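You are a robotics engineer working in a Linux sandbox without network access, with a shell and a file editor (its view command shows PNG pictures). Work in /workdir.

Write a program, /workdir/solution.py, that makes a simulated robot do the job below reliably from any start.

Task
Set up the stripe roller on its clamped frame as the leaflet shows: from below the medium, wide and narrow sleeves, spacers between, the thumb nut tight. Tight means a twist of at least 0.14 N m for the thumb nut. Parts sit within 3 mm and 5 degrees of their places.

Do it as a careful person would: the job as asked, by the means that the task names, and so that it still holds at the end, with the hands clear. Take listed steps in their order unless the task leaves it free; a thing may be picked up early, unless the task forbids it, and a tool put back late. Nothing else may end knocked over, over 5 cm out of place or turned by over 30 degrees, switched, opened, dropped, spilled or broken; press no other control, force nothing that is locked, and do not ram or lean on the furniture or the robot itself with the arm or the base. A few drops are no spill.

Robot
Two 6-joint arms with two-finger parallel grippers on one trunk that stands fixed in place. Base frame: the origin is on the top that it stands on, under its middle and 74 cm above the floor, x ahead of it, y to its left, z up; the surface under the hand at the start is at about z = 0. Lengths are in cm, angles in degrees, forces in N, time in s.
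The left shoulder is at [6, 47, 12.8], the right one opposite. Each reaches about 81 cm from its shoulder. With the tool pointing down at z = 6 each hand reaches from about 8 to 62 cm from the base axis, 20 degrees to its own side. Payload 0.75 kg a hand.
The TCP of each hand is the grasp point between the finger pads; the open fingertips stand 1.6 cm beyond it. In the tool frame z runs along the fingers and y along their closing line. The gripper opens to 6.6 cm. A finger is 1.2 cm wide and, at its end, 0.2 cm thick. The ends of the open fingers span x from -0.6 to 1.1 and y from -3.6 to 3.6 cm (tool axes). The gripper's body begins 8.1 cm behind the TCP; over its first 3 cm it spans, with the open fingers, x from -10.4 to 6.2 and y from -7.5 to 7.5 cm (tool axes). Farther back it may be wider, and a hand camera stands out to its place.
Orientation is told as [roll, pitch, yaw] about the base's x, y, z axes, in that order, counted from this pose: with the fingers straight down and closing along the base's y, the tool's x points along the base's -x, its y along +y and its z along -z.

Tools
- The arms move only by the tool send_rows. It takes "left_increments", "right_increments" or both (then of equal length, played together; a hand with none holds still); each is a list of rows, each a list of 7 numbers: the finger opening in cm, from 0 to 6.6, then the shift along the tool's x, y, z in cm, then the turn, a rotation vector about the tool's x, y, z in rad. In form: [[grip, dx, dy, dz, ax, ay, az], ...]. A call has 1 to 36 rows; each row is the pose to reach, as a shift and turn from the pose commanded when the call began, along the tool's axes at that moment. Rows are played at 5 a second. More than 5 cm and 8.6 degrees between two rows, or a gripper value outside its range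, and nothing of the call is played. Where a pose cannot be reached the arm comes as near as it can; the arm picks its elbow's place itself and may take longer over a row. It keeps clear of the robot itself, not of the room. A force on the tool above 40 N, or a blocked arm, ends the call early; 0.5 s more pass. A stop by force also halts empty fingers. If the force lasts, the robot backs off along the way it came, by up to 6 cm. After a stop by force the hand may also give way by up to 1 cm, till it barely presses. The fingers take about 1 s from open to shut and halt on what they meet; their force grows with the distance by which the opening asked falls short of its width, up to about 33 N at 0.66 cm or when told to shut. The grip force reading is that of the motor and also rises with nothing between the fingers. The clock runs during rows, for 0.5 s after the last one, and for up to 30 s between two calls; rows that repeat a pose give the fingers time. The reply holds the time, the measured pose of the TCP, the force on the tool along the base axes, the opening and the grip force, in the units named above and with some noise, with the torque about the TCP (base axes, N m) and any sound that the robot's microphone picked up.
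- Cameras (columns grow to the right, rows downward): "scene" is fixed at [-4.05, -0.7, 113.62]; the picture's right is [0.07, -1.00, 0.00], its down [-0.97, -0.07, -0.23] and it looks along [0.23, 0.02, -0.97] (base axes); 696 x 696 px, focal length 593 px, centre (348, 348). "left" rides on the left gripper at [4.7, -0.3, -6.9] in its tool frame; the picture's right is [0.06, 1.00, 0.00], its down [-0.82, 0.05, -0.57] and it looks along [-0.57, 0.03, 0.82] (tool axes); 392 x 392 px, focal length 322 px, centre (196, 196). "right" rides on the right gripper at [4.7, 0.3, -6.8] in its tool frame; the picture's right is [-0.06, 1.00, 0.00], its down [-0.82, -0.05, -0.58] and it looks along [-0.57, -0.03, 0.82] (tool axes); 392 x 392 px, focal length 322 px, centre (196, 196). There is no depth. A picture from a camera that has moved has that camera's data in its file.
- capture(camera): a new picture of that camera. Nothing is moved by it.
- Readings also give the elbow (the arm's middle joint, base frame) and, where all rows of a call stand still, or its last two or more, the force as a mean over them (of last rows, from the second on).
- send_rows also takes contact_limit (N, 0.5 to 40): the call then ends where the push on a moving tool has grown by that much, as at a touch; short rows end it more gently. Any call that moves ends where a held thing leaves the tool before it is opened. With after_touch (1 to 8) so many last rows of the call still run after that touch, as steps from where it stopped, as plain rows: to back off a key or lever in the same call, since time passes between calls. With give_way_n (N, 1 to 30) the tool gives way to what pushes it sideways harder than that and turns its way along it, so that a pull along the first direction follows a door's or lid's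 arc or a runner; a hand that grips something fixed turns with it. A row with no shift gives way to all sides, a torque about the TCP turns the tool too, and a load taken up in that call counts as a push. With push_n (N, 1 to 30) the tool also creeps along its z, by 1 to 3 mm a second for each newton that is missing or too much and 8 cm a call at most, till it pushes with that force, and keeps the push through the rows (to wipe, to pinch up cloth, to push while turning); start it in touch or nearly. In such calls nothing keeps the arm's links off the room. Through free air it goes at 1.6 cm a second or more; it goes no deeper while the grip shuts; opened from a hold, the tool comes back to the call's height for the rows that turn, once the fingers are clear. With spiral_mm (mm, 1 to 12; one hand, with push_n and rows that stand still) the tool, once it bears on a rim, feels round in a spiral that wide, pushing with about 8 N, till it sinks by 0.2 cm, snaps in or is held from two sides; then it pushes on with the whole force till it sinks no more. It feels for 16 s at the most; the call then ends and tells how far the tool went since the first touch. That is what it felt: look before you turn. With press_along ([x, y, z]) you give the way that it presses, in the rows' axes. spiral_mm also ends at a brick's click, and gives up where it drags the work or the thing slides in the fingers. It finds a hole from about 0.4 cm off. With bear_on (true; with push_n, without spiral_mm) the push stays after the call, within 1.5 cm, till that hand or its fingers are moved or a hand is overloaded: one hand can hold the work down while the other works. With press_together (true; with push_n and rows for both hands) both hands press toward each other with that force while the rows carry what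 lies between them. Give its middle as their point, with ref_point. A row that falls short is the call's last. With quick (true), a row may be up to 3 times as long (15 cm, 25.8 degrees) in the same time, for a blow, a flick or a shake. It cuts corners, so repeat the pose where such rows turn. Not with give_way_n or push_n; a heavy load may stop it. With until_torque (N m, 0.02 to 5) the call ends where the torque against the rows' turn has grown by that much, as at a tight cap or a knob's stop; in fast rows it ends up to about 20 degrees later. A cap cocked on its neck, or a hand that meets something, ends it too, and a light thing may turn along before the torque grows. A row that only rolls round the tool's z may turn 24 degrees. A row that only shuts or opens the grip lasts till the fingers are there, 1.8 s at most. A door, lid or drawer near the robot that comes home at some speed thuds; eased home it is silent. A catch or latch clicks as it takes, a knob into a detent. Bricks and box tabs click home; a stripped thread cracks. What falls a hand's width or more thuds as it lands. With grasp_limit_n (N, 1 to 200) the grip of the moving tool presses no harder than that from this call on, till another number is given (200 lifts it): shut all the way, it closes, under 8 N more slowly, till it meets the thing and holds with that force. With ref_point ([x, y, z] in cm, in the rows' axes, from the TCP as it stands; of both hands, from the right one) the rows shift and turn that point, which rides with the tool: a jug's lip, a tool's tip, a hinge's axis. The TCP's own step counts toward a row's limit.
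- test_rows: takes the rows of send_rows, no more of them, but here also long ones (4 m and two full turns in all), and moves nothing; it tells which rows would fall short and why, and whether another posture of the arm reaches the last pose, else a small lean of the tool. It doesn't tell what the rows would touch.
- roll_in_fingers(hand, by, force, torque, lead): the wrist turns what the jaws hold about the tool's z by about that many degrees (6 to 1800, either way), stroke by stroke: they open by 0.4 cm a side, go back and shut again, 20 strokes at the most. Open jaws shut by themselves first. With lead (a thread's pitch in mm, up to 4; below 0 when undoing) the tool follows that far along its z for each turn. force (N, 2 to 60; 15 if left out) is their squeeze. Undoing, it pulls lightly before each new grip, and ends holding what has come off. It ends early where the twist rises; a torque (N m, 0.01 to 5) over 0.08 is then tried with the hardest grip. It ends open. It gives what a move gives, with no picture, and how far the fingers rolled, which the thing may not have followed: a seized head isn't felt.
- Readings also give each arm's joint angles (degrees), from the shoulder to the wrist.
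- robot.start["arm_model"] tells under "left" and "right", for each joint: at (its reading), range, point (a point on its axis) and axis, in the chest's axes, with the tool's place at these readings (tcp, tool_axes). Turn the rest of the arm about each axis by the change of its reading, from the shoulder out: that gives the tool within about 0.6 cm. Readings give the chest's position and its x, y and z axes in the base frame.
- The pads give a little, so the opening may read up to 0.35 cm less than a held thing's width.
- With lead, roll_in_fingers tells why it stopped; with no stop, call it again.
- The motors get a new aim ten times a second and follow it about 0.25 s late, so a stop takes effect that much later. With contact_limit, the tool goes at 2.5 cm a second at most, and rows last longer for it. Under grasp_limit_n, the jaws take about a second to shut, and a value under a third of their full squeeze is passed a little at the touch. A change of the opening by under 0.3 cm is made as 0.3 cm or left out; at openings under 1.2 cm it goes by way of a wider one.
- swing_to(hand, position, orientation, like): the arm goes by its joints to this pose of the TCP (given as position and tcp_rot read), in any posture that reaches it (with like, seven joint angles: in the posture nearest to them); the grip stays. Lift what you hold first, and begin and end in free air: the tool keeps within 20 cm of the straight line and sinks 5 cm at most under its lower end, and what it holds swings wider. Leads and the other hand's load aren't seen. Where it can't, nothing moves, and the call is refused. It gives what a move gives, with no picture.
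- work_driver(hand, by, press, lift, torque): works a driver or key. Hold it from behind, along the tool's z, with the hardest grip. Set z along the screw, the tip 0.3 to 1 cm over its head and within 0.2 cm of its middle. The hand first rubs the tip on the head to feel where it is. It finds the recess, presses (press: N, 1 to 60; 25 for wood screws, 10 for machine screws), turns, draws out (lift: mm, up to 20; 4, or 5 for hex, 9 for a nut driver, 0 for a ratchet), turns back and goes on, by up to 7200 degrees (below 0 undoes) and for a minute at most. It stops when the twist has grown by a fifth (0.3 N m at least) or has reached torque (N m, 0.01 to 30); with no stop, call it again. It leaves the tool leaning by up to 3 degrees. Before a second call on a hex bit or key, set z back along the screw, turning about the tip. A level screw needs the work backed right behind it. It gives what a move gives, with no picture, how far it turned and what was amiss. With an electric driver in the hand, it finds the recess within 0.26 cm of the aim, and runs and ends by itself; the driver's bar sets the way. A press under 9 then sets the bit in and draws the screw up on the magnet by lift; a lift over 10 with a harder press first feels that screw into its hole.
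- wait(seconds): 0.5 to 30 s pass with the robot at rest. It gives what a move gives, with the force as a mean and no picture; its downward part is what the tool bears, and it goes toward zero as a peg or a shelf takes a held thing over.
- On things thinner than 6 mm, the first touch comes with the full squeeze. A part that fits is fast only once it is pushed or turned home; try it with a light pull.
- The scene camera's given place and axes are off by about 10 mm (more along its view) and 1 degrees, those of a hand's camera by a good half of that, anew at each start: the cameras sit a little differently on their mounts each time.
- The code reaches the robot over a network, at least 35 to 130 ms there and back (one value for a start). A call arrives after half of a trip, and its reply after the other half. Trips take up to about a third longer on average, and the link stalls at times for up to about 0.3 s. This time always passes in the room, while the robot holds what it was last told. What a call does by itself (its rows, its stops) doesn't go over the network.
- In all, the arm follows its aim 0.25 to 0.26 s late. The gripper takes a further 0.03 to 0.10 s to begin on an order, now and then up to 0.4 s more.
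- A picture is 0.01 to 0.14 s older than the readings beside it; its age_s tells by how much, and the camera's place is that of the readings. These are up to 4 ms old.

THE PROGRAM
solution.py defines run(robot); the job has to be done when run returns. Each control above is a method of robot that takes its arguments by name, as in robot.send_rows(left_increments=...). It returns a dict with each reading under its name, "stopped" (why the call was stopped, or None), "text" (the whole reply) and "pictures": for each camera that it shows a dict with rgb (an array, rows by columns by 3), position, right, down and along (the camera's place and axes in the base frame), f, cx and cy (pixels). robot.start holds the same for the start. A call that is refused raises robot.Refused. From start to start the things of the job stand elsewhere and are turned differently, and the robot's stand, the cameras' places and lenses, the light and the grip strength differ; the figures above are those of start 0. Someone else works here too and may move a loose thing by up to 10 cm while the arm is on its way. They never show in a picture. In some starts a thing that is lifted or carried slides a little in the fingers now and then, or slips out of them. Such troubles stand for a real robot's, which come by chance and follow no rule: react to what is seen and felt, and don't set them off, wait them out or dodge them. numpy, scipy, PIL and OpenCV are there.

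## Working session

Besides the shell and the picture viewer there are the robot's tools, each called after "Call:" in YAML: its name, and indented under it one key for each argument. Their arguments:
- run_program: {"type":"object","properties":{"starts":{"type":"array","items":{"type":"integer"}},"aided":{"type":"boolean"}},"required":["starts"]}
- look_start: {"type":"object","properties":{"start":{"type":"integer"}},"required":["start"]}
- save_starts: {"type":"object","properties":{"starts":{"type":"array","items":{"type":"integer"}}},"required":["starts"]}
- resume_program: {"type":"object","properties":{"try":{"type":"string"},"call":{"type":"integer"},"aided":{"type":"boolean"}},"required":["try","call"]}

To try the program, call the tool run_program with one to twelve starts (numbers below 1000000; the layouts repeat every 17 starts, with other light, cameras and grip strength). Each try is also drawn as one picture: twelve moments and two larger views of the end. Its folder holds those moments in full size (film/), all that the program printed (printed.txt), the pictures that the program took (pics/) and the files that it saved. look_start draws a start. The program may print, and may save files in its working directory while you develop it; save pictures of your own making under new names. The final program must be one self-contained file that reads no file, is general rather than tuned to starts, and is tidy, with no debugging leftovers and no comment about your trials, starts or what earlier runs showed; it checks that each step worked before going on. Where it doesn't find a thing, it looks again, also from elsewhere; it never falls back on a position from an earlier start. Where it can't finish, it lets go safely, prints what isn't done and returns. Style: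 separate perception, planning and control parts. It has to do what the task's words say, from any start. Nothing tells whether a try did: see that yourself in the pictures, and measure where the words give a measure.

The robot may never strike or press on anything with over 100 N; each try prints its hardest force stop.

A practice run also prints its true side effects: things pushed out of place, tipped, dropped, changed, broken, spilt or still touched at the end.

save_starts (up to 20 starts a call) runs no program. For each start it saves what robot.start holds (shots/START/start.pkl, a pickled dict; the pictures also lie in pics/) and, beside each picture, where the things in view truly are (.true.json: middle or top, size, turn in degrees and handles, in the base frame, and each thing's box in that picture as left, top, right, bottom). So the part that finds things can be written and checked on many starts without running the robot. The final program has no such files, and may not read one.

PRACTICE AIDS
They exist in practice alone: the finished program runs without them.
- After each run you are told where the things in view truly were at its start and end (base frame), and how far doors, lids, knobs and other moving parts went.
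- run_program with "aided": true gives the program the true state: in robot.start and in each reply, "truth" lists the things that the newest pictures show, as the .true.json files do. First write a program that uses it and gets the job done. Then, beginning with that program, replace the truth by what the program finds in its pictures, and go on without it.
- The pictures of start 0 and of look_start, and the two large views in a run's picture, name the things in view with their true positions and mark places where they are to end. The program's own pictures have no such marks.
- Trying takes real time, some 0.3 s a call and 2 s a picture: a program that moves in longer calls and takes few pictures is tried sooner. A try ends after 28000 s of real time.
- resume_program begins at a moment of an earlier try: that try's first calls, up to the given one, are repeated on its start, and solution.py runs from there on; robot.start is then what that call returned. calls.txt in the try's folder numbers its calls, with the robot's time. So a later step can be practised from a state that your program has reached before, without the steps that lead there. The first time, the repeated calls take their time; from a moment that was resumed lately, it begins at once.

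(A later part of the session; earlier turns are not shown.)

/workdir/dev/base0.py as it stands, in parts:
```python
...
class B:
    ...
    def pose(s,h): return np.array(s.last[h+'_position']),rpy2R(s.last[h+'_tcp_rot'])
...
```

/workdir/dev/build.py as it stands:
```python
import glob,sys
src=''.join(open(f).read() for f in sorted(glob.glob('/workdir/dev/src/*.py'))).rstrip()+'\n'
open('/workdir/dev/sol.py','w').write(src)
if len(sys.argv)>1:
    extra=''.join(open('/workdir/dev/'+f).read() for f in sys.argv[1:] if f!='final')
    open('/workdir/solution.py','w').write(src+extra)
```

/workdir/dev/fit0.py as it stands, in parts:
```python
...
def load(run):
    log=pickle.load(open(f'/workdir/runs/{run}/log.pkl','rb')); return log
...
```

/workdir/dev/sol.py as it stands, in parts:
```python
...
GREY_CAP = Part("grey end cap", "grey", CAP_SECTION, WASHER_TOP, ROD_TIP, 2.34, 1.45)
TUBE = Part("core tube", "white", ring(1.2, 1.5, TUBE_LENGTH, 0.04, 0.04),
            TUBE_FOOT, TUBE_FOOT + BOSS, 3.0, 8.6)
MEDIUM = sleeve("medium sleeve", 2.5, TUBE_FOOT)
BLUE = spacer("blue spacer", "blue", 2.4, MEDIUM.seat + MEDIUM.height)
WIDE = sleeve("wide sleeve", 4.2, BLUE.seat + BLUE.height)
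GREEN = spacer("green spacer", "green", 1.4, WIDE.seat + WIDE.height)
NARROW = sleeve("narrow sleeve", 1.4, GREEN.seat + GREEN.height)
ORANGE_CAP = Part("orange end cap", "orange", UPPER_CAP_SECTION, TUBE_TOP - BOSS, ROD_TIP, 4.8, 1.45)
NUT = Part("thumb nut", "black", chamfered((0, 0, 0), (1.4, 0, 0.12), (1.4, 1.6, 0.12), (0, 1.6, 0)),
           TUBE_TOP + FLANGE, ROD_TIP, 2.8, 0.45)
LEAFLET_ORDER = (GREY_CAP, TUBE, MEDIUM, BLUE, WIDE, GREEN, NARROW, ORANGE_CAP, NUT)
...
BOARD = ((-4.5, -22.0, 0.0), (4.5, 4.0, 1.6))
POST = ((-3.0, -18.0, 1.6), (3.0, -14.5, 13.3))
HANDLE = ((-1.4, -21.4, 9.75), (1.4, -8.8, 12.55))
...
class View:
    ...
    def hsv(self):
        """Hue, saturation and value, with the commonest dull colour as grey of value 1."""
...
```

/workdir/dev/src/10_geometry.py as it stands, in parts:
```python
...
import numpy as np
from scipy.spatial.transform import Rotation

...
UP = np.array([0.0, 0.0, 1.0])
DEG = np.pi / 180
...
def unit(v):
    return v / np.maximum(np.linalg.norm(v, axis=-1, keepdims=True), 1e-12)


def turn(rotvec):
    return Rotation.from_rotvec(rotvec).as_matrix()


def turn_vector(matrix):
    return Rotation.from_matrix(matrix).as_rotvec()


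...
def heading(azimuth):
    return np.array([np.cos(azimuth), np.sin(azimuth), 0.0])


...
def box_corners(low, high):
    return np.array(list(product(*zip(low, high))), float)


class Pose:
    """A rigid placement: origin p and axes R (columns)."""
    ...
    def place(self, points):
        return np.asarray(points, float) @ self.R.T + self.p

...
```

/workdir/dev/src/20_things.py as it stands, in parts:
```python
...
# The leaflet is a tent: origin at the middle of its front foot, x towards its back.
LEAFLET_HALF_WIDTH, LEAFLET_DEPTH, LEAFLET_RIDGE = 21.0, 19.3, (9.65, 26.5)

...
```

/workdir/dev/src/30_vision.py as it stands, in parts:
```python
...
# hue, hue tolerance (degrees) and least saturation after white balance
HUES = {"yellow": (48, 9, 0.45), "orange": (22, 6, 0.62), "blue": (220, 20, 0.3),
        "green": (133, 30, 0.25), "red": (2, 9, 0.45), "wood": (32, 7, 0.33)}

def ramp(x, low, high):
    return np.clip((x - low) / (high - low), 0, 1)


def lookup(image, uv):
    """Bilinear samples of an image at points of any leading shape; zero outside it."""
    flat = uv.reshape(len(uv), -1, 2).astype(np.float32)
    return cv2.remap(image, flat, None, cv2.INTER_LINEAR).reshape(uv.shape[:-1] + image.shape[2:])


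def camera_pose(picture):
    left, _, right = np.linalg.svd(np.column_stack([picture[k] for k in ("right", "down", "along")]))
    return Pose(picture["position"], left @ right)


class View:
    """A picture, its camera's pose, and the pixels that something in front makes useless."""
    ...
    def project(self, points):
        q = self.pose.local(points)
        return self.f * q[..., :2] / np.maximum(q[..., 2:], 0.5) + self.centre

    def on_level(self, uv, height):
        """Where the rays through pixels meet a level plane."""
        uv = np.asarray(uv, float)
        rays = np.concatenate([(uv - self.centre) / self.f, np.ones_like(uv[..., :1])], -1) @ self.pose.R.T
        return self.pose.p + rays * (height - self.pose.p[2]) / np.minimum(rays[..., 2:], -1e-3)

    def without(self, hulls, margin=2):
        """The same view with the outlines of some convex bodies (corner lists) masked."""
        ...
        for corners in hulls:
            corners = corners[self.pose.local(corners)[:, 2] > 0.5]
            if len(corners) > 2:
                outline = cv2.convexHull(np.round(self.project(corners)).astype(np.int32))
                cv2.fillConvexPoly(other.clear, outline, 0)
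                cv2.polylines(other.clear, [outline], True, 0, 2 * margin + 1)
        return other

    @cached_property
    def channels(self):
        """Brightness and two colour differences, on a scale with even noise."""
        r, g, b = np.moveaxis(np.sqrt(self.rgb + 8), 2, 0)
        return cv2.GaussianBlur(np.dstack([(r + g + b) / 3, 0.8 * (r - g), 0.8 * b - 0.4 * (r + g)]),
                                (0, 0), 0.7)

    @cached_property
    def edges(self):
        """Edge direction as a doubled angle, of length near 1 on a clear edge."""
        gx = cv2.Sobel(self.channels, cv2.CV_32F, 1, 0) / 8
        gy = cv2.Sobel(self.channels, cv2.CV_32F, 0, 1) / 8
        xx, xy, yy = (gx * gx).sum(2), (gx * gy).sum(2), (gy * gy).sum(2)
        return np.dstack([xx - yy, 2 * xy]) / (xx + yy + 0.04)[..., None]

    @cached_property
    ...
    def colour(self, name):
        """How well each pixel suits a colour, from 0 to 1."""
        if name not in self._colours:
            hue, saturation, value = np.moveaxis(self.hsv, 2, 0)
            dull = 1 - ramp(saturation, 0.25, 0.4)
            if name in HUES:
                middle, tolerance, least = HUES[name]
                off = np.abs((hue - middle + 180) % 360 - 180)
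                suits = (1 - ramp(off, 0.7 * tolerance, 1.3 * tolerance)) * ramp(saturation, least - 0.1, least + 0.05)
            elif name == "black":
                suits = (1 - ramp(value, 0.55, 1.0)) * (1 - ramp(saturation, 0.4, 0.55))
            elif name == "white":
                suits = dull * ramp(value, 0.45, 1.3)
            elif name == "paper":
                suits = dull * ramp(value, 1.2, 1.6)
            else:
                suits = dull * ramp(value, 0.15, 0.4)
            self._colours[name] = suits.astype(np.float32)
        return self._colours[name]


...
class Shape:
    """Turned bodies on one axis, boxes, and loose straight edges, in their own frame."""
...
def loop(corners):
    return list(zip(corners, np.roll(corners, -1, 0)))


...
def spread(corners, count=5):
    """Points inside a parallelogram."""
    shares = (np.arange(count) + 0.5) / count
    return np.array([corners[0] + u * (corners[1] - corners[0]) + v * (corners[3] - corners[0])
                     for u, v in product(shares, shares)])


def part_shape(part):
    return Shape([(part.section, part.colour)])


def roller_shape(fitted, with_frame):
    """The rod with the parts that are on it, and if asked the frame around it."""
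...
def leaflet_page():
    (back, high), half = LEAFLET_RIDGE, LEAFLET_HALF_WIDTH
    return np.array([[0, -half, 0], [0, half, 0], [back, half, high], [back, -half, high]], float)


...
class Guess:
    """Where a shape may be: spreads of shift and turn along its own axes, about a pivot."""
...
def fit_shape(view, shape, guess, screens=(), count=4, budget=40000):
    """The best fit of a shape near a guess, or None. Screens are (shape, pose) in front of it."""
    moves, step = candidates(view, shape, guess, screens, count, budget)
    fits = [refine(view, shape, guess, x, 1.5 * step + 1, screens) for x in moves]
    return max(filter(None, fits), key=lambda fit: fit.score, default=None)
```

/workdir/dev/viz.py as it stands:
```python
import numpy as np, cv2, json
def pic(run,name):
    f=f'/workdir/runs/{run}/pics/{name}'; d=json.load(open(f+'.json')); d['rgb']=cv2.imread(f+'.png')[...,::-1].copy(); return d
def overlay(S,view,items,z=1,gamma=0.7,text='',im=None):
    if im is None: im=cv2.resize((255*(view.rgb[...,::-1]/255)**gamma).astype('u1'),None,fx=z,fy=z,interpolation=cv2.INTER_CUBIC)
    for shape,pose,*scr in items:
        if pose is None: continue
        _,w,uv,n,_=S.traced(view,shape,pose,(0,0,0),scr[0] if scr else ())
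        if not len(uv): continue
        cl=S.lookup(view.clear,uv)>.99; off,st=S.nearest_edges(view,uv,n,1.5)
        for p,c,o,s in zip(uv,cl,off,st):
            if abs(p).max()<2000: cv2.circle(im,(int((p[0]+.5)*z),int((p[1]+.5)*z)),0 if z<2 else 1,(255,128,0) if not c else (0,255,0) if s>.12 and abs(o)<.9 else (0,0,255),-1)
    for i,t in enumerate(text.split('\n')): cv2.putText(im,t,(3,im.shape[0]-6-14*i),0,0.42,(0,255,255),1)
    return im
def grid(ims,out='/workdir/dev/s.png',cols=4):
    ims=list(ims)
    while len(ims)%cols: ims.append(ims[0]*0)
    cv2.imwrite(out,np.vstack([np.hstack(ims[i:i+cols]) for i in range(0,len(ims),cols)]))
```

View /workdir/dev/s.png

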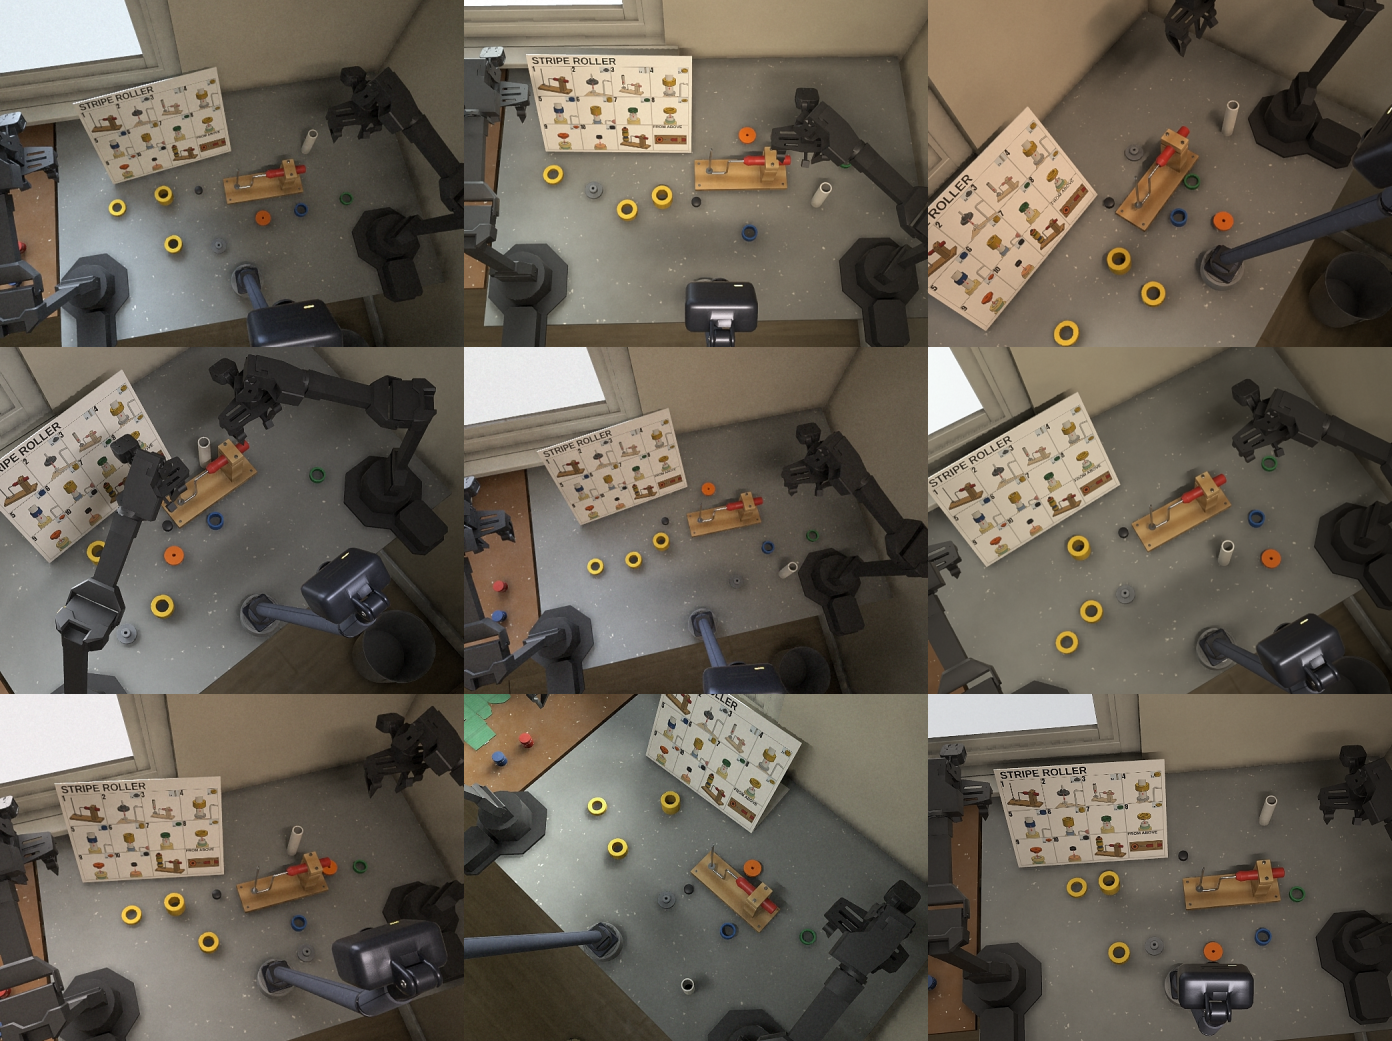

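```bash
cd /workdir/dev; cat > src/40_survey.py <<'E'
# ======================================================================== perception: the table

TABLE = ((-10.0, -56.0), (68.0, 56.0))


class TableMap:
    """A view redrawn from straight above, on level planes over the table."""

    def __init__(self, view, step):
        self.view, self.step = view, step
        x, y = (np.arange(low, high, step) for low, high in zip(*TABLE))
        self.points = np.dstack([*np.meshgrid(x, y, indexing="ij"), np.zeros((len(x), len(y)))])
        self._pixels = {}

    def level(self, image, height):
        if height not in self._pixels:
            self._pixels[height] = self.view.project(self.points + height * UP)
        return lookup(image, self._pixels[height])

    def offsets(self, reach):
        steps = np.arange(-int(reach / self.step), int(reach / self.step) + 1) * self.step
        return np.dstack([*np.meshgrid(steps, steps, indexing="ij"), np.zeros((len(steps),) * 2)])

    def share(self, colour, height, region):
        """How much of a region round each place has the colour."""
        suits = self.level(self.view.colour(colour) * self.view.clear, height)
        return cv2.filter2D(suits, -1, np.float32(region / region.sum()))

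    def circle(self, radius, height):
        """How much of a circle round each place lies on edges."""
        edges = edge_directions(self.level(self.view.channels, height))
        edges *= self.level(self.view.clear, height)[..., None]
        x, y, _ = np.moveaxis(self.offsets(radius + 0.5), 2, 0)
        band, angle = np.exp(-((np.hypot(x, y) - radius) / self.step) ** 2), 2 * np.arctan2(x, y)
        return sum(cv2.filter2D(edges[..., k], -1, np.float32(band * wave(angle) / band.sum()))
                   for k, wave in enumerate((np.cos, np.sin)))

    def peaks(self, score, count, apart):
        places = []
        for _ in range(count):
            places.append(self.points.reshape(-1, 3)[score.argmax()])
            score = np.where(np.linalg.norm(self.points - places[-1], axis=2) < apart, -9, score)
        return places


def likely_places(table, part, count):
    """Places on the table where the upper faces of an upright part may show."""
    distance = np.linalg.norm(table.offsets(part.radius + 1), axis=2)
    rims, faces = [], []
    for (outer, height), (inner, other) in zip(part.section, np.roll(part.section, -1, 0)):
        if abs(height - other) < 1e-6 and outer > inner:
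            rims += [table.circle(r, height) for r in (outer + 0.1, inner - 0.1) if r > 0.5]
            faces.append(table.share(part.colour, height, (distance <= outer) & (distance >= inner)))
    score = np.mean(rims, 0) + np.mean(faces, 0) * (0.3 if part.colour == "grey" else 0.7)
    if part.colour == "black":
        score -= 0.7 * table.share("black", 0.0, abs(distance - part.radius - 0.8) < 0.2)
    return table.peaks(score, count, 2.5)


def cylinder_hull(pose, radius, low, high):
    rim = radius * np.array([heading(a) for a in np.arange(12) * np.pi / 6])
    return pose.place(np.vstack([rim + low * UP, rim + high * UP]))


def part_hull(part, pose):
    return cylinder_hull(pose, part.radius, 0, part.height)


def is_good(fit, part):
    """Whether a fit shows the part. The grey cap has the table's colour and only faint edges."""
    least_support, least_colour = {"grey": (0.4, 0.6), "white": (0.55, 0.15), "black": (0.5, 0.45)}.get(
        part.colour, (0.4, 0.4))
    return bool(fit) and fit.support > least_support and fit.colour > least_colour


def find_parts(view, parts):
    """Fits of those of the parts that stand upright in the view."""
    found = {}

    def fitted(part, place):
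        fit = fit_shape(view, part_shape(part), Guess(Pose(place), (0.4, 0.4, 0.2), 1 * DEG), count=2, budget=1500)
        return fit if is_good(fit, part) else None

    for colour in ("yellow", "orange", "blue", "green", "white", "black", "grey"):
        alike = [part for part in parts if part.colour == colour]
        if not alike:
            continue
        table = TableMap(view, 0.2)
        places = likely_places(table, alike[0], 4)
        tops = [place + alike[0].height * UP for place in places]
        fits = [[fitted(part, view.on_level(view.project(top), part.height) * [1, 1, 0]) for top in tops]
                for part in alike]
        scores = [[fit.score if fit else 0 for fit in row] for row in fits]
        for i, k in zip(*linear_sum_assignment(scores, maximize=True)):
            if fits[i][k]:
                found[alike[i]] = fits[i][k]
                view = view.without([part_hull(alike[i], fits[i][k].pose)], 1)
    return found


def find_frame(view):
    table, best = TableMap(view, 0.5), (-1, None)
    offsets = table.offsets(26)
    for yaw in np.arange(0, 360, 6) * DEG:
        own = offsets @ turn(UP * yaw)

        def over(box, rim=0.0):
            return ((own[..., :2] > np.array(box[0][:2]) - rim) & (own[..., :2] < np.array(box[1][:2]) + rim)).all(2)

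        score = (table.share("wood", BOARD[1][2], over(BOARD)) + 0.7 * table.share("red", HANDLE[1][2] - 1, over(HANDLE))
                 - table.share("wood", BOARD[1][2], over(BOARD, 2.5) & ~over(BOARD, 0.5)))
        best = max(best, (score.max(), Pose(table.peaks(score, 1, 0)[0], turn(UP * yaw))), key=lambda pair: pair[0])
    guess = Guess(best[1], (0.8, 1.0, 0.2), 0.5 * DEG, 3 * DEG, (0, -9, 0))
    fit = fit_shape(view, roller_shape([], True), guess)
    return fit if fit and fit.support > 0.4 and fit.colour > 0.4 else None


def find_leaflet(view):
    """Pose of the leaflet, whose page faces the robot, or None."""
    page, best = leaflet_page(), (0.2, None)
    inside = spread(page, 7)
    outside = np.array([a + (b - a) * s for a, b in loop(page + 2 * unit(page - page.mean(0)) * [1.6, 1, 1.6])
                        for s in np.arange(8) / 8])
    places = TableMap(view, 1.5).points.reshape(-1, 1, 3)
    paper = cv2.GaussianBlur(cv2.dilate(view.colour("paper"), np.ones((5, 5))), (0, 0), 2) * view.clear
    for yaw in np.arange(-40, 41, 5) * DEG:
        def share(points):
            uv = view.project(places + points @ turn(UP * yaw).T)
            return lookup(paper, uv).sum(1) / np.maximum(lookup(view.clear, uv).sum(1), 0.7 * len(points))

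        score = share(inside) - share(outside)
        best = max(best, (score.max(), Pose(places[score.argmax(), 0], turn(UP * yaw))), key=lambda pair: pair[0])
    shape = Shape(lines=loop(page), patches=[(inside, "paper")])
    fit = best[1] and fit_shape(view, shape, Guess(best[1], (1.2, 1.2, 0.3), 0.7 * DEG, 3 * DEG))
    return fit.pose if fit else None


E
python3 - <<'E'
import re
p='/workdir/dev/src/30_vision.py'; s=open(p).read()
s=s.replace('''    @cached_property
    def edges(self):
        """Edge direction as a doubled angle, of length near 1 on a clear edge."""
        gx = cv2.Sobel(self.channels, cv2.CV_32F, 1, 0) / 8
        gy = cv2.Sobel(self.channels, cv2.CV_32F, 0, 1) / 8
        xx, xy, yy = (gx * gx).sum(2), (gx * gy).sum(2), (gy * gy).sum(2)
        return np.dstack([xx - yy, 2 * xy]) / (xx + yy + 0.04)[..., None]
''','''    @cached_property
    def edges(self):
        return edge_directions(self.channels)
''')
s=s.replace('''def camera_pose(picture):''','''def edge_directions(channels):
    """Edge direction as a doubled angle, of length near 1 on a clear edge."""
    gx = cv2.Sobel(channels, cv2.CV_32F, 1, 0) / 8
    gy = cv2.Sobel(channels, cv2.CV_32F, 0, 1) / 8
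    xx, xy, yy = (gx * gx).sum(2), (gx * gy).sum(2), (gy * gy).sum(2)
    return np.dstack([xx - yy, 2 * xy]) / (xx + yy + 0.04)[..., None]


def camera_pose(picture):''')
open(p,'w').write(s)
p='/workdir/dev/src/10_geometry.py'; s=open(p).read()
s=s.replace("from scipy.spatial.transform","from scipy.optimize import linear_sum_assignment\nfrom scipy.spatial.transform")
open(p,'w').write(s)
E
cat > t2.py <<'E'
import sol as S, time, sys, pickle
from sol import *
from viz import *
np.set_printoptions(precision=1,suppress=True,linewidth=200)
key={'grey':GREY_CAP,'core':TUBE,'medium':MEDIUM,'blue spacer':BLUE,'wide':WIDE,'green':GREEN,'narrow':NARROW,'orange':ORANGE_CAP,'thumb':NUT}
ims=[]
for i in map(int,sys.argv[1:]):
    s=pickle.load(open(f'../shots/{i}/start.pkl','rb')); v=View(s['pictures']['scene'])
    T=json.load(open(f'../shots/{i}/pics/000_scene.true.json'))['things']
    tr={p:np.array(t['centre']) for t in T for k,p in key.items() if t['name'].startswith(k)}
    t=time.time(); L=find_leaflet(v); t1=time.time(); v2=v.without([L.place(leaflet_page())]) if L else v
    F=find_frame(v2); t2=time.time()
    if F: v2=v2.without([F.pose.place(box_corners(*b)) for b in (BOARD,POST,HANDLE)],0)
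    P=find_parts(v2,LEAFLET_ORDER); t3=time.time()
    E={p:P[p].pose.p[:2]-tr[p][:2] for p in P if p in tr}; m=np.median(list(E.values()),0)
    lt=[t for t in T if t['name']=='leaflet']
    print(i,'%.1f %.1f %.1f'%(t1-t,t2-t1,t3-t2),'off',m,'rod',F and (F.pose.p[:2]-m,round(turn_vector(F.pose.R)[2]/DEG,1),round(F.support,2),round(F.colour,2)),'leaf',L and lt and (L.place([9.65,0,0])[:2]-m-lt[0]['centre'][:2],round(turn_vector(L.R)[2]/DEG-90-lt[0]['yaw'])))
    print('   ',' '.join('%s:%s'%(p.name[:4],('%.2f/%.2f'%(P[p].support,P[p].colour)+('' if p in E and np.linalg.norm(E[p]-m)<1.2 else '!BAD')) if p in P else 'MISSING' if p in tr else 'hidden') for p in LEAFLET_ORDER))
    im=overlay(S,v,[(part_shape(p),f.pose) for p,f in P.items()]+[(roller_shape([],True),F and F.pose),(Shape(lines=loop(leaflet_page())),L)],text=str(i))
    ims.append(im)
if len(ims)<=4: grid(ims,cols=2)
E
python3 build.py; python3 t2.py $(seq 0 16)
```

```text
0 0.4 0.5 1.2 off [-1.8 -0.2] rod (array([30.6, -2. ]), np.float64(-0.1), 0.84, 0.92) leaf (array([5.3, 0.2]), 0)
    grey:0.57/1.00 core:0.89/0.56 medi:0.87/0.93 blue:0.85/0.99 wide:0.94/0.90 gree:0.79/0.96 narr:0.91/0.45 oran:0.91/0.97 thum:0.81/0.89
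1 0.4 0.5 1.2 off [-1.1  0.8] rod (array([30.6, -2. ]), np.float64(-0.4), 0.9, 0.9) leaf (array([ 6.3, -0.3]), -2)
    grey:0.60/1.00 core:0.90/0.68 medi:0.79/0.84 blue:0.83/0.99 wide:0.91/0.96 gree:0.80/0.98 narr:0.85/0.75 oran:0.87/0.92 thum:0.81/0.84
2 0.3 0.6 1.2 off [0.2 0.5] rod (array([35.3, -2.1]), np.float64(-0.4), 0.86, 0.88) leaf (array([ 6.2, -0.3]), -1)
    grey:0.66/1.00 core:0.89/0.65 medi:0.79/0.96 blue:0.80/0.96 wide:0.85/0.96 gree:MISSING narr:0.84/0.95 oran:0.87/0.96 thum:0.85/0.94
3 0.4 0.6 1.2 off [-2.5  1.5] rod (array([30.5, -1.8]), np.float64(0.7), 0.91, 0.91) leaf (array([-26.7,  19.5]), 10)
    grey:0.79/0.97 core:0.94/0.42 medi:0.79/0.67 blue:0.78/0.95 wide:MISSING gree:0.77/0.97 narr:MISSING oran:0.80/0.84 thum:0.92/0.59
4 0.4 0.6 1.2 off [ 1.2 -1.5] rod (array([25.4, -1.9]), np.float64(0.1), 0.91, 0.95) leaf (array([0.4, 0.5]), 0)
    grey:0.71/1.00 core:0.82/0.60 medi:0.72/0.99 blue:0.80/0.99 wide:0.79/0.98 gree:0.79/0.97 narr:0.71/0.99 oran:0.79/0.92 thum:0.78/0.99
5 0.3 0.6 1.2 off [0.7 0.5] rod (array([25.4, -2.1]), np.float64(-0.6), 0.87, 0.94) leaf (array([-18. ,  30.6]), 5)
    grey:0.67/0.98 core:0.85/0.48 medi:0.79/0.97 blue:0.69/0.97 wide:0.79/0.97 gree:0.76/0.91 narr:MISSING oran:0.71/0.90 thum:0.80/1.00
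6 0.3 0.5 1.2 off [ 0.9 -0.3] rod (array([35.5, -2.1]), np.float64(-0.3), 0.83, 0.84) leaf (array([5.5, 0.3]), -1)
    grey:0.71/0.99 core:0.88/0.76 medi:0.84/0.95 blue:0.84/0.98 wide:0.59/0.61 gree:0.81/0.99 narr:hidden oran:0.85/0.88 thum:0.83/0.95
7 0.3 0.5 1.1 off [-0.2  0.8] rod (array([35.2, -6.9]), np.float64(-0.1), 0.81, 0.93) leaf []
    grey:0.59/0.99 core:0.83/0.59 medi:0.74/0.88 blue:0.76/0.99 wide:0.81/0.95 gree:0.70/0.95 narr:0.79/0.61 oran:0.88/0.95 thum:0.92/0.93
8 0.3 0.6 1.2 off [-0.1  1.6] rod (array([30.8, -1.9]), np.float64(0.8), 0.82, 0.95) leaf (array([-0.1,  0.2]), 1)
    grey:0.58/0.99 core:0.87/0.67 medi:0.88/0.93 blue:0.91/0.97 wide:0.92/0.93 gree:0.88/0.98 narr:0.78/0.87 oran:0.90/0.99 thum:0.73/0.85
9 0.3 0.6 1.2 off [-0.4 -2.4] rod (array([35.5, -2. ]), np.float64(-0.1), 0.91, 0.9) leaf (array([5.3, 0.7]), 1)
    grey:0.64/1.00 core:0.91/0.61 medi:0.87/0.98 blue:0.88/0.99 wide:0.92/0.98 gree:0.82/0.98 narr:0.84/0.97 oran:0.85/0.94 thum:0.75/0.93
10 0.3 0.5 1.1 off [-2.2  2.2] rod (array([35.5, -7. ]), np.float64(-0.1), 0.89, 0.92) leaf []
    grey:0.65/1.00 core:0.89/0.66 medi:0.86/0.96 blue:0.83/0.96 wide:0.93/0.92 gree:0.73/0.82 narr:0.89/0.90 oran:0.93/0.92 thum:0.87/0.91
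11 0.3 0.5 1.2 off [-1.2  1.8] rod (array([25.5, -2. ]), np.float64(0.1), 0.9, 0.98) leaf (array([ 0.3, -0.1]), 0)
    grey:0.60/0.96 core:0.90/0.54 medi:0.83/0.94 blue:0.88/0.99 wide:0.88/0.96 gree:0.81/0.98 narr:0.81/0.93 oran:0.84/0.98 thum:0.85/0.94
12 0.3 0.6 1.2 off [-1.5  0.1] rod (array([30.7, -2.2]), np.float64(-0.0), 0.71, 0.91) leaf (array([ 5.3, -0.4]), -1)
    grey:0.79/1.00 core:0.93/0.64 medi:0.88/0.43 blue:0.87/0.99 wide:0.91/0.94 gree:0.88/0.98 narr:MISSING oran:0.96/0.88 thum:0.84/0.79
13 0.3 0.6 1.2 off [1.3 0.8] rod (array([35.6, -6.9]), np.float64(-0.2), 0.92, 0.9) leaf []
    grey:0.67/0.96 core:0.95/0.39 medi:0.87/0.86 blue:0.77/0.96 wide:0.90/0.93 gree:0.71/0.95 narr:0.89/0.48 oran:0.85/0.95 thum:0.86/0.96
14 0.3 0.6 1.2 off [ 0.4 -0.4] rod (array([30.5, -7. ]), np.float64(-0.5), 0.89, 0.91) leaf []
    grey:0.63/1.00 core:0.89/0.65 medi:0.89/0.56 blue:0.80/0.99 wide:0.93/0.89 gree:0.80/0.96 narr:MISSING oran:0.89/0.95 thum:0.79/0.72
15 0.3 0.6 1.2 off [2.1 0.5] rod (array([25.6, -6.9]), np.float64(1.3), 0.91, 0.91) leaf (array([5.3, 0.2]), 0)
    grey:0.69/0.97 core:0.91/0.68 medi:0.81/0.98 blue:0.77/0.96 wide:0.86/0.98 gree:0.75/0.97 narr:0.83/0.99 oran:0.80/0.91 thum:0.86/0.99
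16 0.3 0.6 1.0 off [-2.3 -0.4] rod (array([30.5, -2. ]), np.float64(0.3), 0.72, 0.88) leaf []
    grey:0.66/1.00 core:0.88/0.73 medi:0.88/0.46 blue:0.91/0.98 wide:0.94/0.86 gree:0.73/0.86 narr:MISSING oran:0.92/0.88 thum:0.79/0.78
```

```bash
cd /workdir/dev; python3 t2.py 0 3 12 4 >/dev/null
```

```text
(no output)
```

View /workdir/dev/s.png

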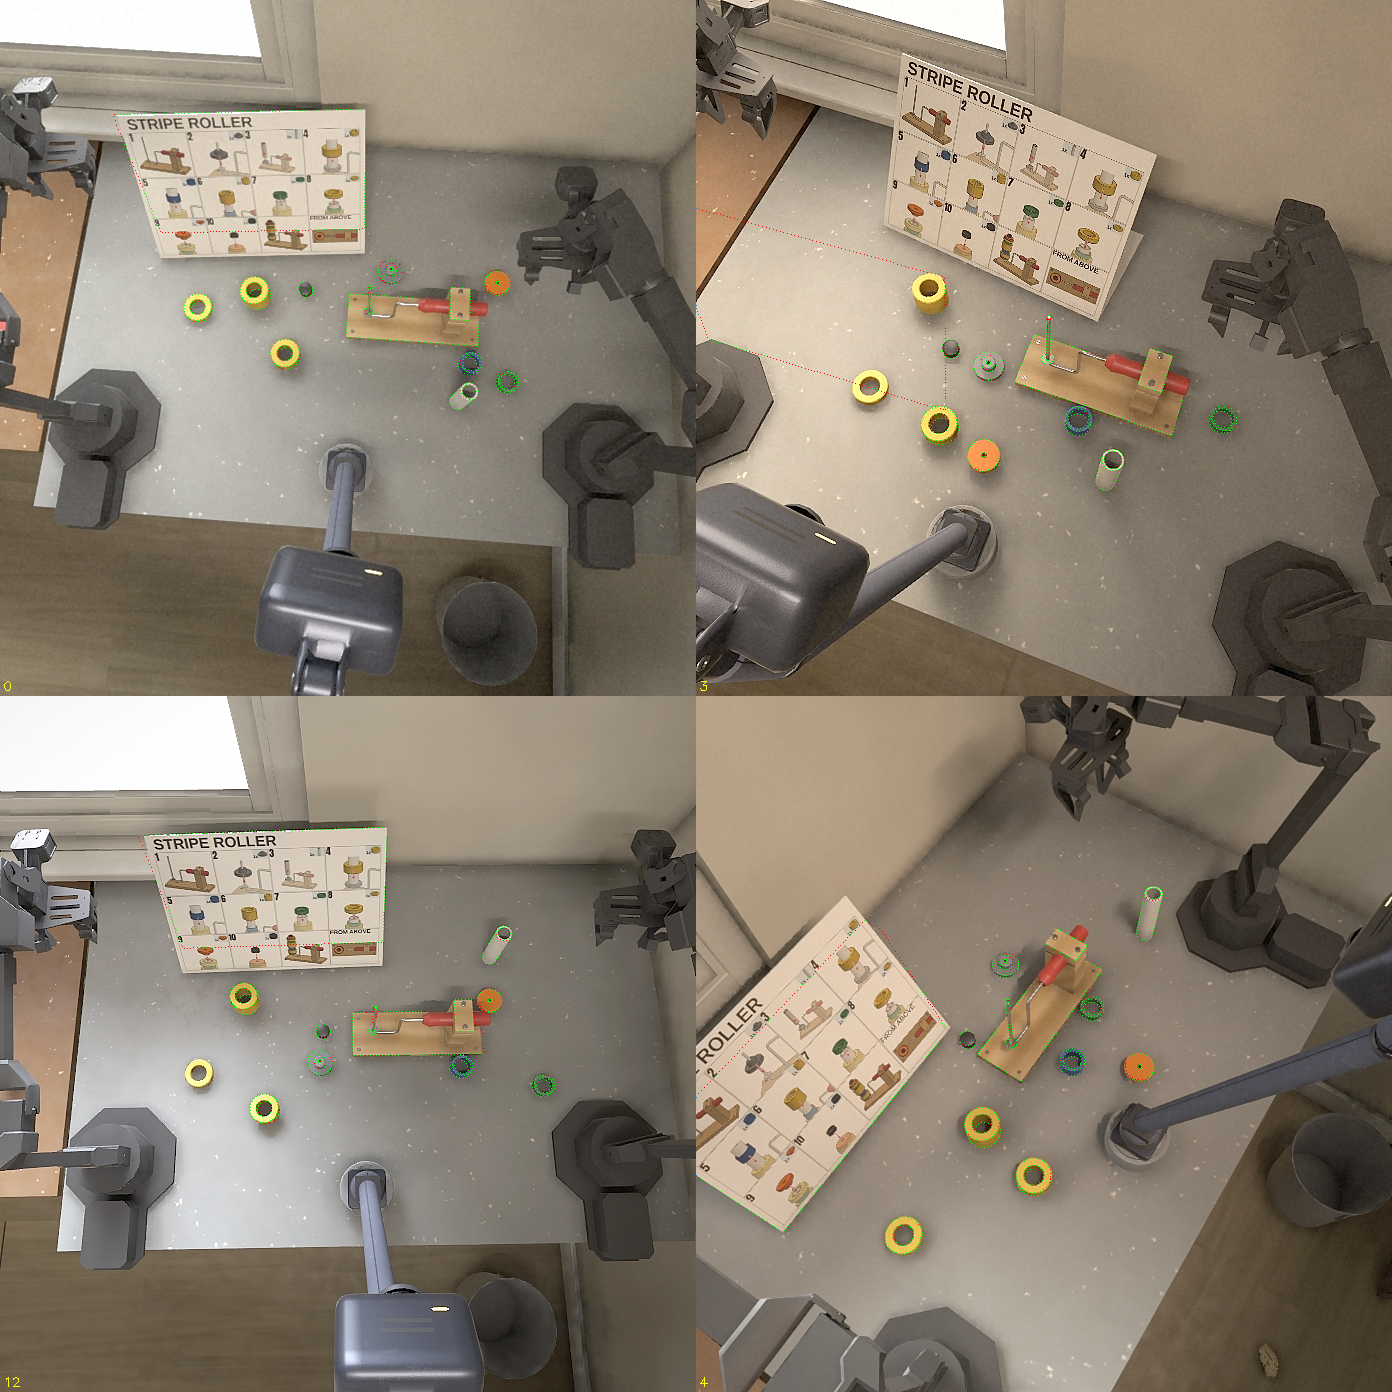

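```bash
cd /workdir/dev; cat > t3.py <<'E'
import sol as S, pickle
from sol import *
from viz import *
np.set_printoptions(precision=2,suppress=True,linewidth=200)
for i,pts in [(3,[(869-696+12,386),(929-696+12,288)]),(12,[(199+11,1073-696),(264+11,1108-696)]),(0,[(198+11,307)])]:
    v=View(pickle.load(open(f'../shots/{i}/start.pkl','rb'))['pictures']['scene'])
    for x,y in pts: print(i,v.rgb[y,x],v.hsv[y,x])
for i,c in [(0,[(161,257),(364,253),(366,110),(118,114)]),(12,[(182,972-696),(382,965-696),(387,828-696),(145,836-696)]),(3,[(884-696,227),(1097-696,320),(1157-696,156),(903-696,53)])]:
    v=View(pickle.load(open(f'../shots/{i}/start.pkl','rb'))['pictures']['scene'])
    a=v.on_level(c[:2],0); b=v.on_level(c[2:],26.5); print(a,b,np.linalg.norm(a[0]-a[1]),np.linalg.norm(b[0]-b[1]),b.mean(0)-a.mean(0))
E
python3 t3.py
```

```text
3 [255. 242. 106.] [70.6   0.44  2.01]
3 [255. 232.  86.] [61.96  0.55  1.93]
12 [255. 242. 112.] [61.08  0.47  1.99]
12 [255. 231.  97.] [56.55  0.53  2.  ]
0 [255. 245. 107.] [60.19  0.5   1.9 ]
[[38.57 40.56  0.  ]
 [42.42 -0.72  0.  ]] [[56.95  0.62 26.5 ]
 [53.23 41.69 26.5 ]] 41.4579160792703 41.240515362698005 [14.6   1.24 26.5 ]
[[42.88 37.05  0.  ]
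 [43.93 -4.43  0.  ]] [[58.22 -4.09 26.5 ]
 [57.2  36.6  26.5 ]] 41.49916824217144 40.71072466388935 [14.3  -0.05 26.5 ]
[[43.05 36.2   0.  ]
 [39.08 -5.17  0.  ]] [[53.44 -7.18 26.5 ]
 [58.31 34.33 26.5 ]] 41.56039476113105 41.79589388646534 [14.81 -1.94 26.5 ]
```

```bash
cd /workdir/dev; python3 - <<'E'
p='/workdir/dev/src/30_vision.py'; s=open(p).read()
s=s.replace('''HUES = {"yellow": (48, 9, 0.45), "orange": (22, 6, 0.62), "blue": (220, 20, 0.3),
        "green": (133, 30, 0.25), "red": (2, 9, 0.45), "wood": (32, 7, 0.33)}''','''HUES = {"yellow": (57, 17, 0.4), "orange": (25, 9, 0.62), "blue": (220, 20, 0.3),
        "green": (133, 30, 0.25), "red": (2, 9, 0.45), "wood": (33, 8, 0.33)}''')
s=s.replace("(1 - ramp(off, 0.7 * tolerance, 1.3 * tolerance))","(1 - ramp(off, tolerance - 3, tolerance + 3))")
s=s.replace('''            elif name == "paper":
                suits = dull * ramp(value, 1.2, 1.6)''','''            elif name == "print":
                busy = cv2.GaussianBlur(np.linalg.norm(self.edges, axis=2), (0, 0), 4)
                suits = ramp(busy, 0.15, 0.4) * cv2.GaussianBlur(dull * ramp(value, 0.9, 1.3), (0, 0), 3)''')
open(p,'w').write(s)
p='/workdir/dev/src/20_things.py'; s=open(p).read()
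s=s.replace("(9.65, 26.5)","(14.5, 26.5)")
open(p,'w').write(s)
p='/workdir/dev/src/40_survey.py'; s=open(p).read()
s=s.replace('''    paper = cv2.GaussianBlur(cv2.dilate(view.colour("paper"), np.ones((5, 5))), (0, 0), 2) * view.clear
''','''    printed = view.colour("print") * view.clear
''').replace("lookup(paper, uv)","lookup(printed, uv)").replace('(inside, "paper")','(inside, "print")')
open(p,'w').write(s)
E
python3 build.py; python3 t2.py $(seq 0 16)
```

```text
0 0.4 0.6 1.3 off [-1.8 -0.2] rod (array([30.6, -2. ]), np.float64(-0.1), 0.84, 0.92) leaf (array([ 0.2, -0.2]), 0)
    grey:0.57/1.00 core:0.89/0.56 medi:0.87/0.96 blue:0.85/0.99 wide:0.94/0.92 gree:0.79/0.96 narr:0.91/0.87 oran:0.91/0.96 thum:0.81/0.89
1 0.4 0.6 1.3 off [-1.1  0.8] rod (array([30.6, -2. ]), np.float64(-0.4), 0.9, 0.9) leaf (array([ 0.2, -0.3]), -1)
    grey:0.60/1.00 core:0.90/0.68 medi:0.78/0.90 blue:0.83/0.99 wide:0.91/0.98 gree:0.80/0.98 narr:0.86/0.86 oran:0.87/0.92 thum:0.81/0.84
2 0.4 0.6 1.3 off [0.2 0.5] rod (array([35.3, -2.1]), np.float64(-0.4), 0.86, 0.88) leaf (array([0.6, 0.5]), -1)
    grey:0.66/1.00 core:0.89/0.65 medi:0.79/0.97 blue:0.80/0.96 wide:0.85/0.93 gree:MISSING narr:0.84/0.98 oran:0.87/0.96 thum:0.85/0.94
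3 0.4 0.6 1.3 off [-2.6  1.5] rod (array([30.6, -1.8]), np.float64(0.7), 0.91, 0.91) leaf (array([-0. ,  0.4]), 1)
    grey:0.79/0.97 core:0.94/0.42 medi:0.80/0.77 blue:0.78/0.95 wide:0.85/0.75 gree:0.77/0.97 narr:0.86/0.66 oran:0.80/0.84 thum:0.87/0.62
4 0.4 0.6 1.3 off [ 1.2 -1.5] rod (array([25.4, -1.9]), np.float64(0.1), 0.91, 0.95) leaf (array([ 0.4, -0.2]), 0)
    grey:0.71/1.00 core:0.82/0.60 medi:0.72/0.98 blue:0.80/0.99 wide:0.79/0.95 gree:0.79/0.97 narr:0.71/1.00 oran:0.79/0.92 thum:0.78/0.99
5 0.4 0.6 1.3 off [0.8 0.5] rod (array([25.2, -2.1]), np.float64(-0.7), 0.87, 0.94) leaf (array([0.4, 0.2]), -1)
    grey:0.67/0.98 core:0.85/0.48 medi:0.79/0.96 blue:0.69/0.97 wide:0.79/0.93 gree:0.76/0.94 narr:0.73/0.52 oran:0.71/0.90 thum:0.80/1.00
6 0.4 0.7 1.4 off [ 0.9 -0.3] rod (array([35.5, -2.1]), np.float64(-0.3), 0.83, 0.84) leaf (array([ 6.6, 10. ]), -15)
    grey:0.71/0.99 core:0.88/0.76 medi:0.84/0.94 blue:0.84/0.98 wide:0.59/0.59 gree:0.81/0.99 narr:hidden oran:0.85/0.87 thum:0.83/0.95
7 0.4 0.7 1.4 off [-0.2  0.8] rod (array([35.2, -6.9]), np.float64(-0.1), 0.81, 0.93) leaf []
    grey:0.59/0.99 core:0.83/0.59 medi:0.74/0.93 blue:0.76/0.99 wide:0.81/0.95 gree:0.70/0.95 narr:0.78/0.83 oran:0.88/0.95 thum:0.92/0.93
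8 0.4 0.6 1.3 off [-0.1  1.6] rod (array([30.8, -1.9]), np.float64(0.8), 0.82, 0.95) leaf (array([-0.2,  0.2]), 1)
    grey:0.58/0.99 core:0.87/0.67 medi:0.88/0.92 blue:0.91/0.97 wide:0.92/0.92 gree:0.88/0.98 narr:0.77/0.92 oran:0.90/0.98 thum:0.73/0.85
9 0.4 0.6 1.4 off [-0.4 -2.4] rod (array([35.5, -2. ]), np.float64(-0.1), 0.91, 0.9) leaf (array([ 0.1, -0.2]), 0)
    grey:0.64/1.00 core:0.91/0.61 medi:0.87/0.99 blue:0.88/0.99 wide:0.92/0.97 gree:0.82/0.98 narr:0.84/1.00 oran:0.85/0.94 thum:0.75/0.93
10 0.4 0.7 1.3 off [-2.2  2.2] rod (array([35.5, -7. ]), np.float64(-0.1), 0.89, 0.92) leaf []
    grey:0.65/1.00 core:0.89/0.66 medi:0.86/0.97 blue:0.83/0.96 wide:0.93/0.91 gree:0.73/0.82 narr:0.89/0.96 oran:0.93/0.91 thum:0.87/0.91
11 0.4 0.6 1.3 off [-1.2  1.8] rod (array([25.5, -2. ]), np.float64(0.1), 0.9, 0.98) leaf (array([-0.2,  0.1]), 0)
    grey:0.60/0.96 core:0.90/0.54 medi:0.83/0.95 blue:0.88/0.99 wide:0.88/0.94 gree:0.81/0.98 narr:0.81/0.97 oran:0.84/0.98 thum:0.85/0.94
12 0.4 0.6 1.3 off [-1.4 -0.2] rod (array([30.6, -1.9]), np.float64(-0.0), 0.71, 0.91) leaf (array([0.3, 0.1]), 0)
    grey:0.79/1.00 core:0.93/0.64 medi:0.86/0.69 blue:0.87/0.99 wide:0.91/0.93 gree:0.88/0.98 narr:0.85/0.60 oran:0.96/0.88 thum:0.84/0.79
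13 0.4 0.6 1.4 off [1.3 0.8] rod (array([35.6, -6.9]), np.float64(-0.2), 0.92, 0.9) leaf []
    grey:0.67/0.96 core:0.95/0.39 medi:0.87/0.87 blue:0.77/0.96 wide:0.91/0.91 gree:0.71/0.95 narr:0.89/0.76 oran:0.85/0.94 thum:0.86/0.96
14 0.4 0.7 1.4 off [ 0.4 -0.5] rod (array([30.5, -7. ]), np.float64(-0.5), 0.89, 0.91) leaf []
    grey:0.63/1.00 core:0.89/0.65 medi:0.86/0.80 blue:0.80/0.99 wide:0.93/0.92 gree:0.80/0.96 narr:0.81/0.75 oran:0.89/0.94 thum:0.79/0.72
15 0.4 0.6 1.3 off [2.1 0.5] rod (array([25.6, -6.9]), np.float64(1.3), 0.91, 0.91) leaf (array([-0.8,  0.6]), 1)
    grey:0.69/0.97 core:0.91/0.68 medi:0.81/0.96 blue:0.77/0.96 wide:0.86/0.95 gree:0.75/0.97 narr:0.83/0.99 oran:0.80/0.90 thum:0.86/0.99
16 0.4 0.6 1.2 off [-2.3 -0.4] rod (array([30.5, -2. ]), np.float64(0.3), 0.72, 0.88) leaf []
    grey:0.66/1.00 core:0.88/0.73 medi:0.89/0.70 blue:0.91/0.98 wide:0.94/0.89 gree:0.73/0.86 narr:MISSING oran:0.92/0.87 thum:0.79/0.78
```

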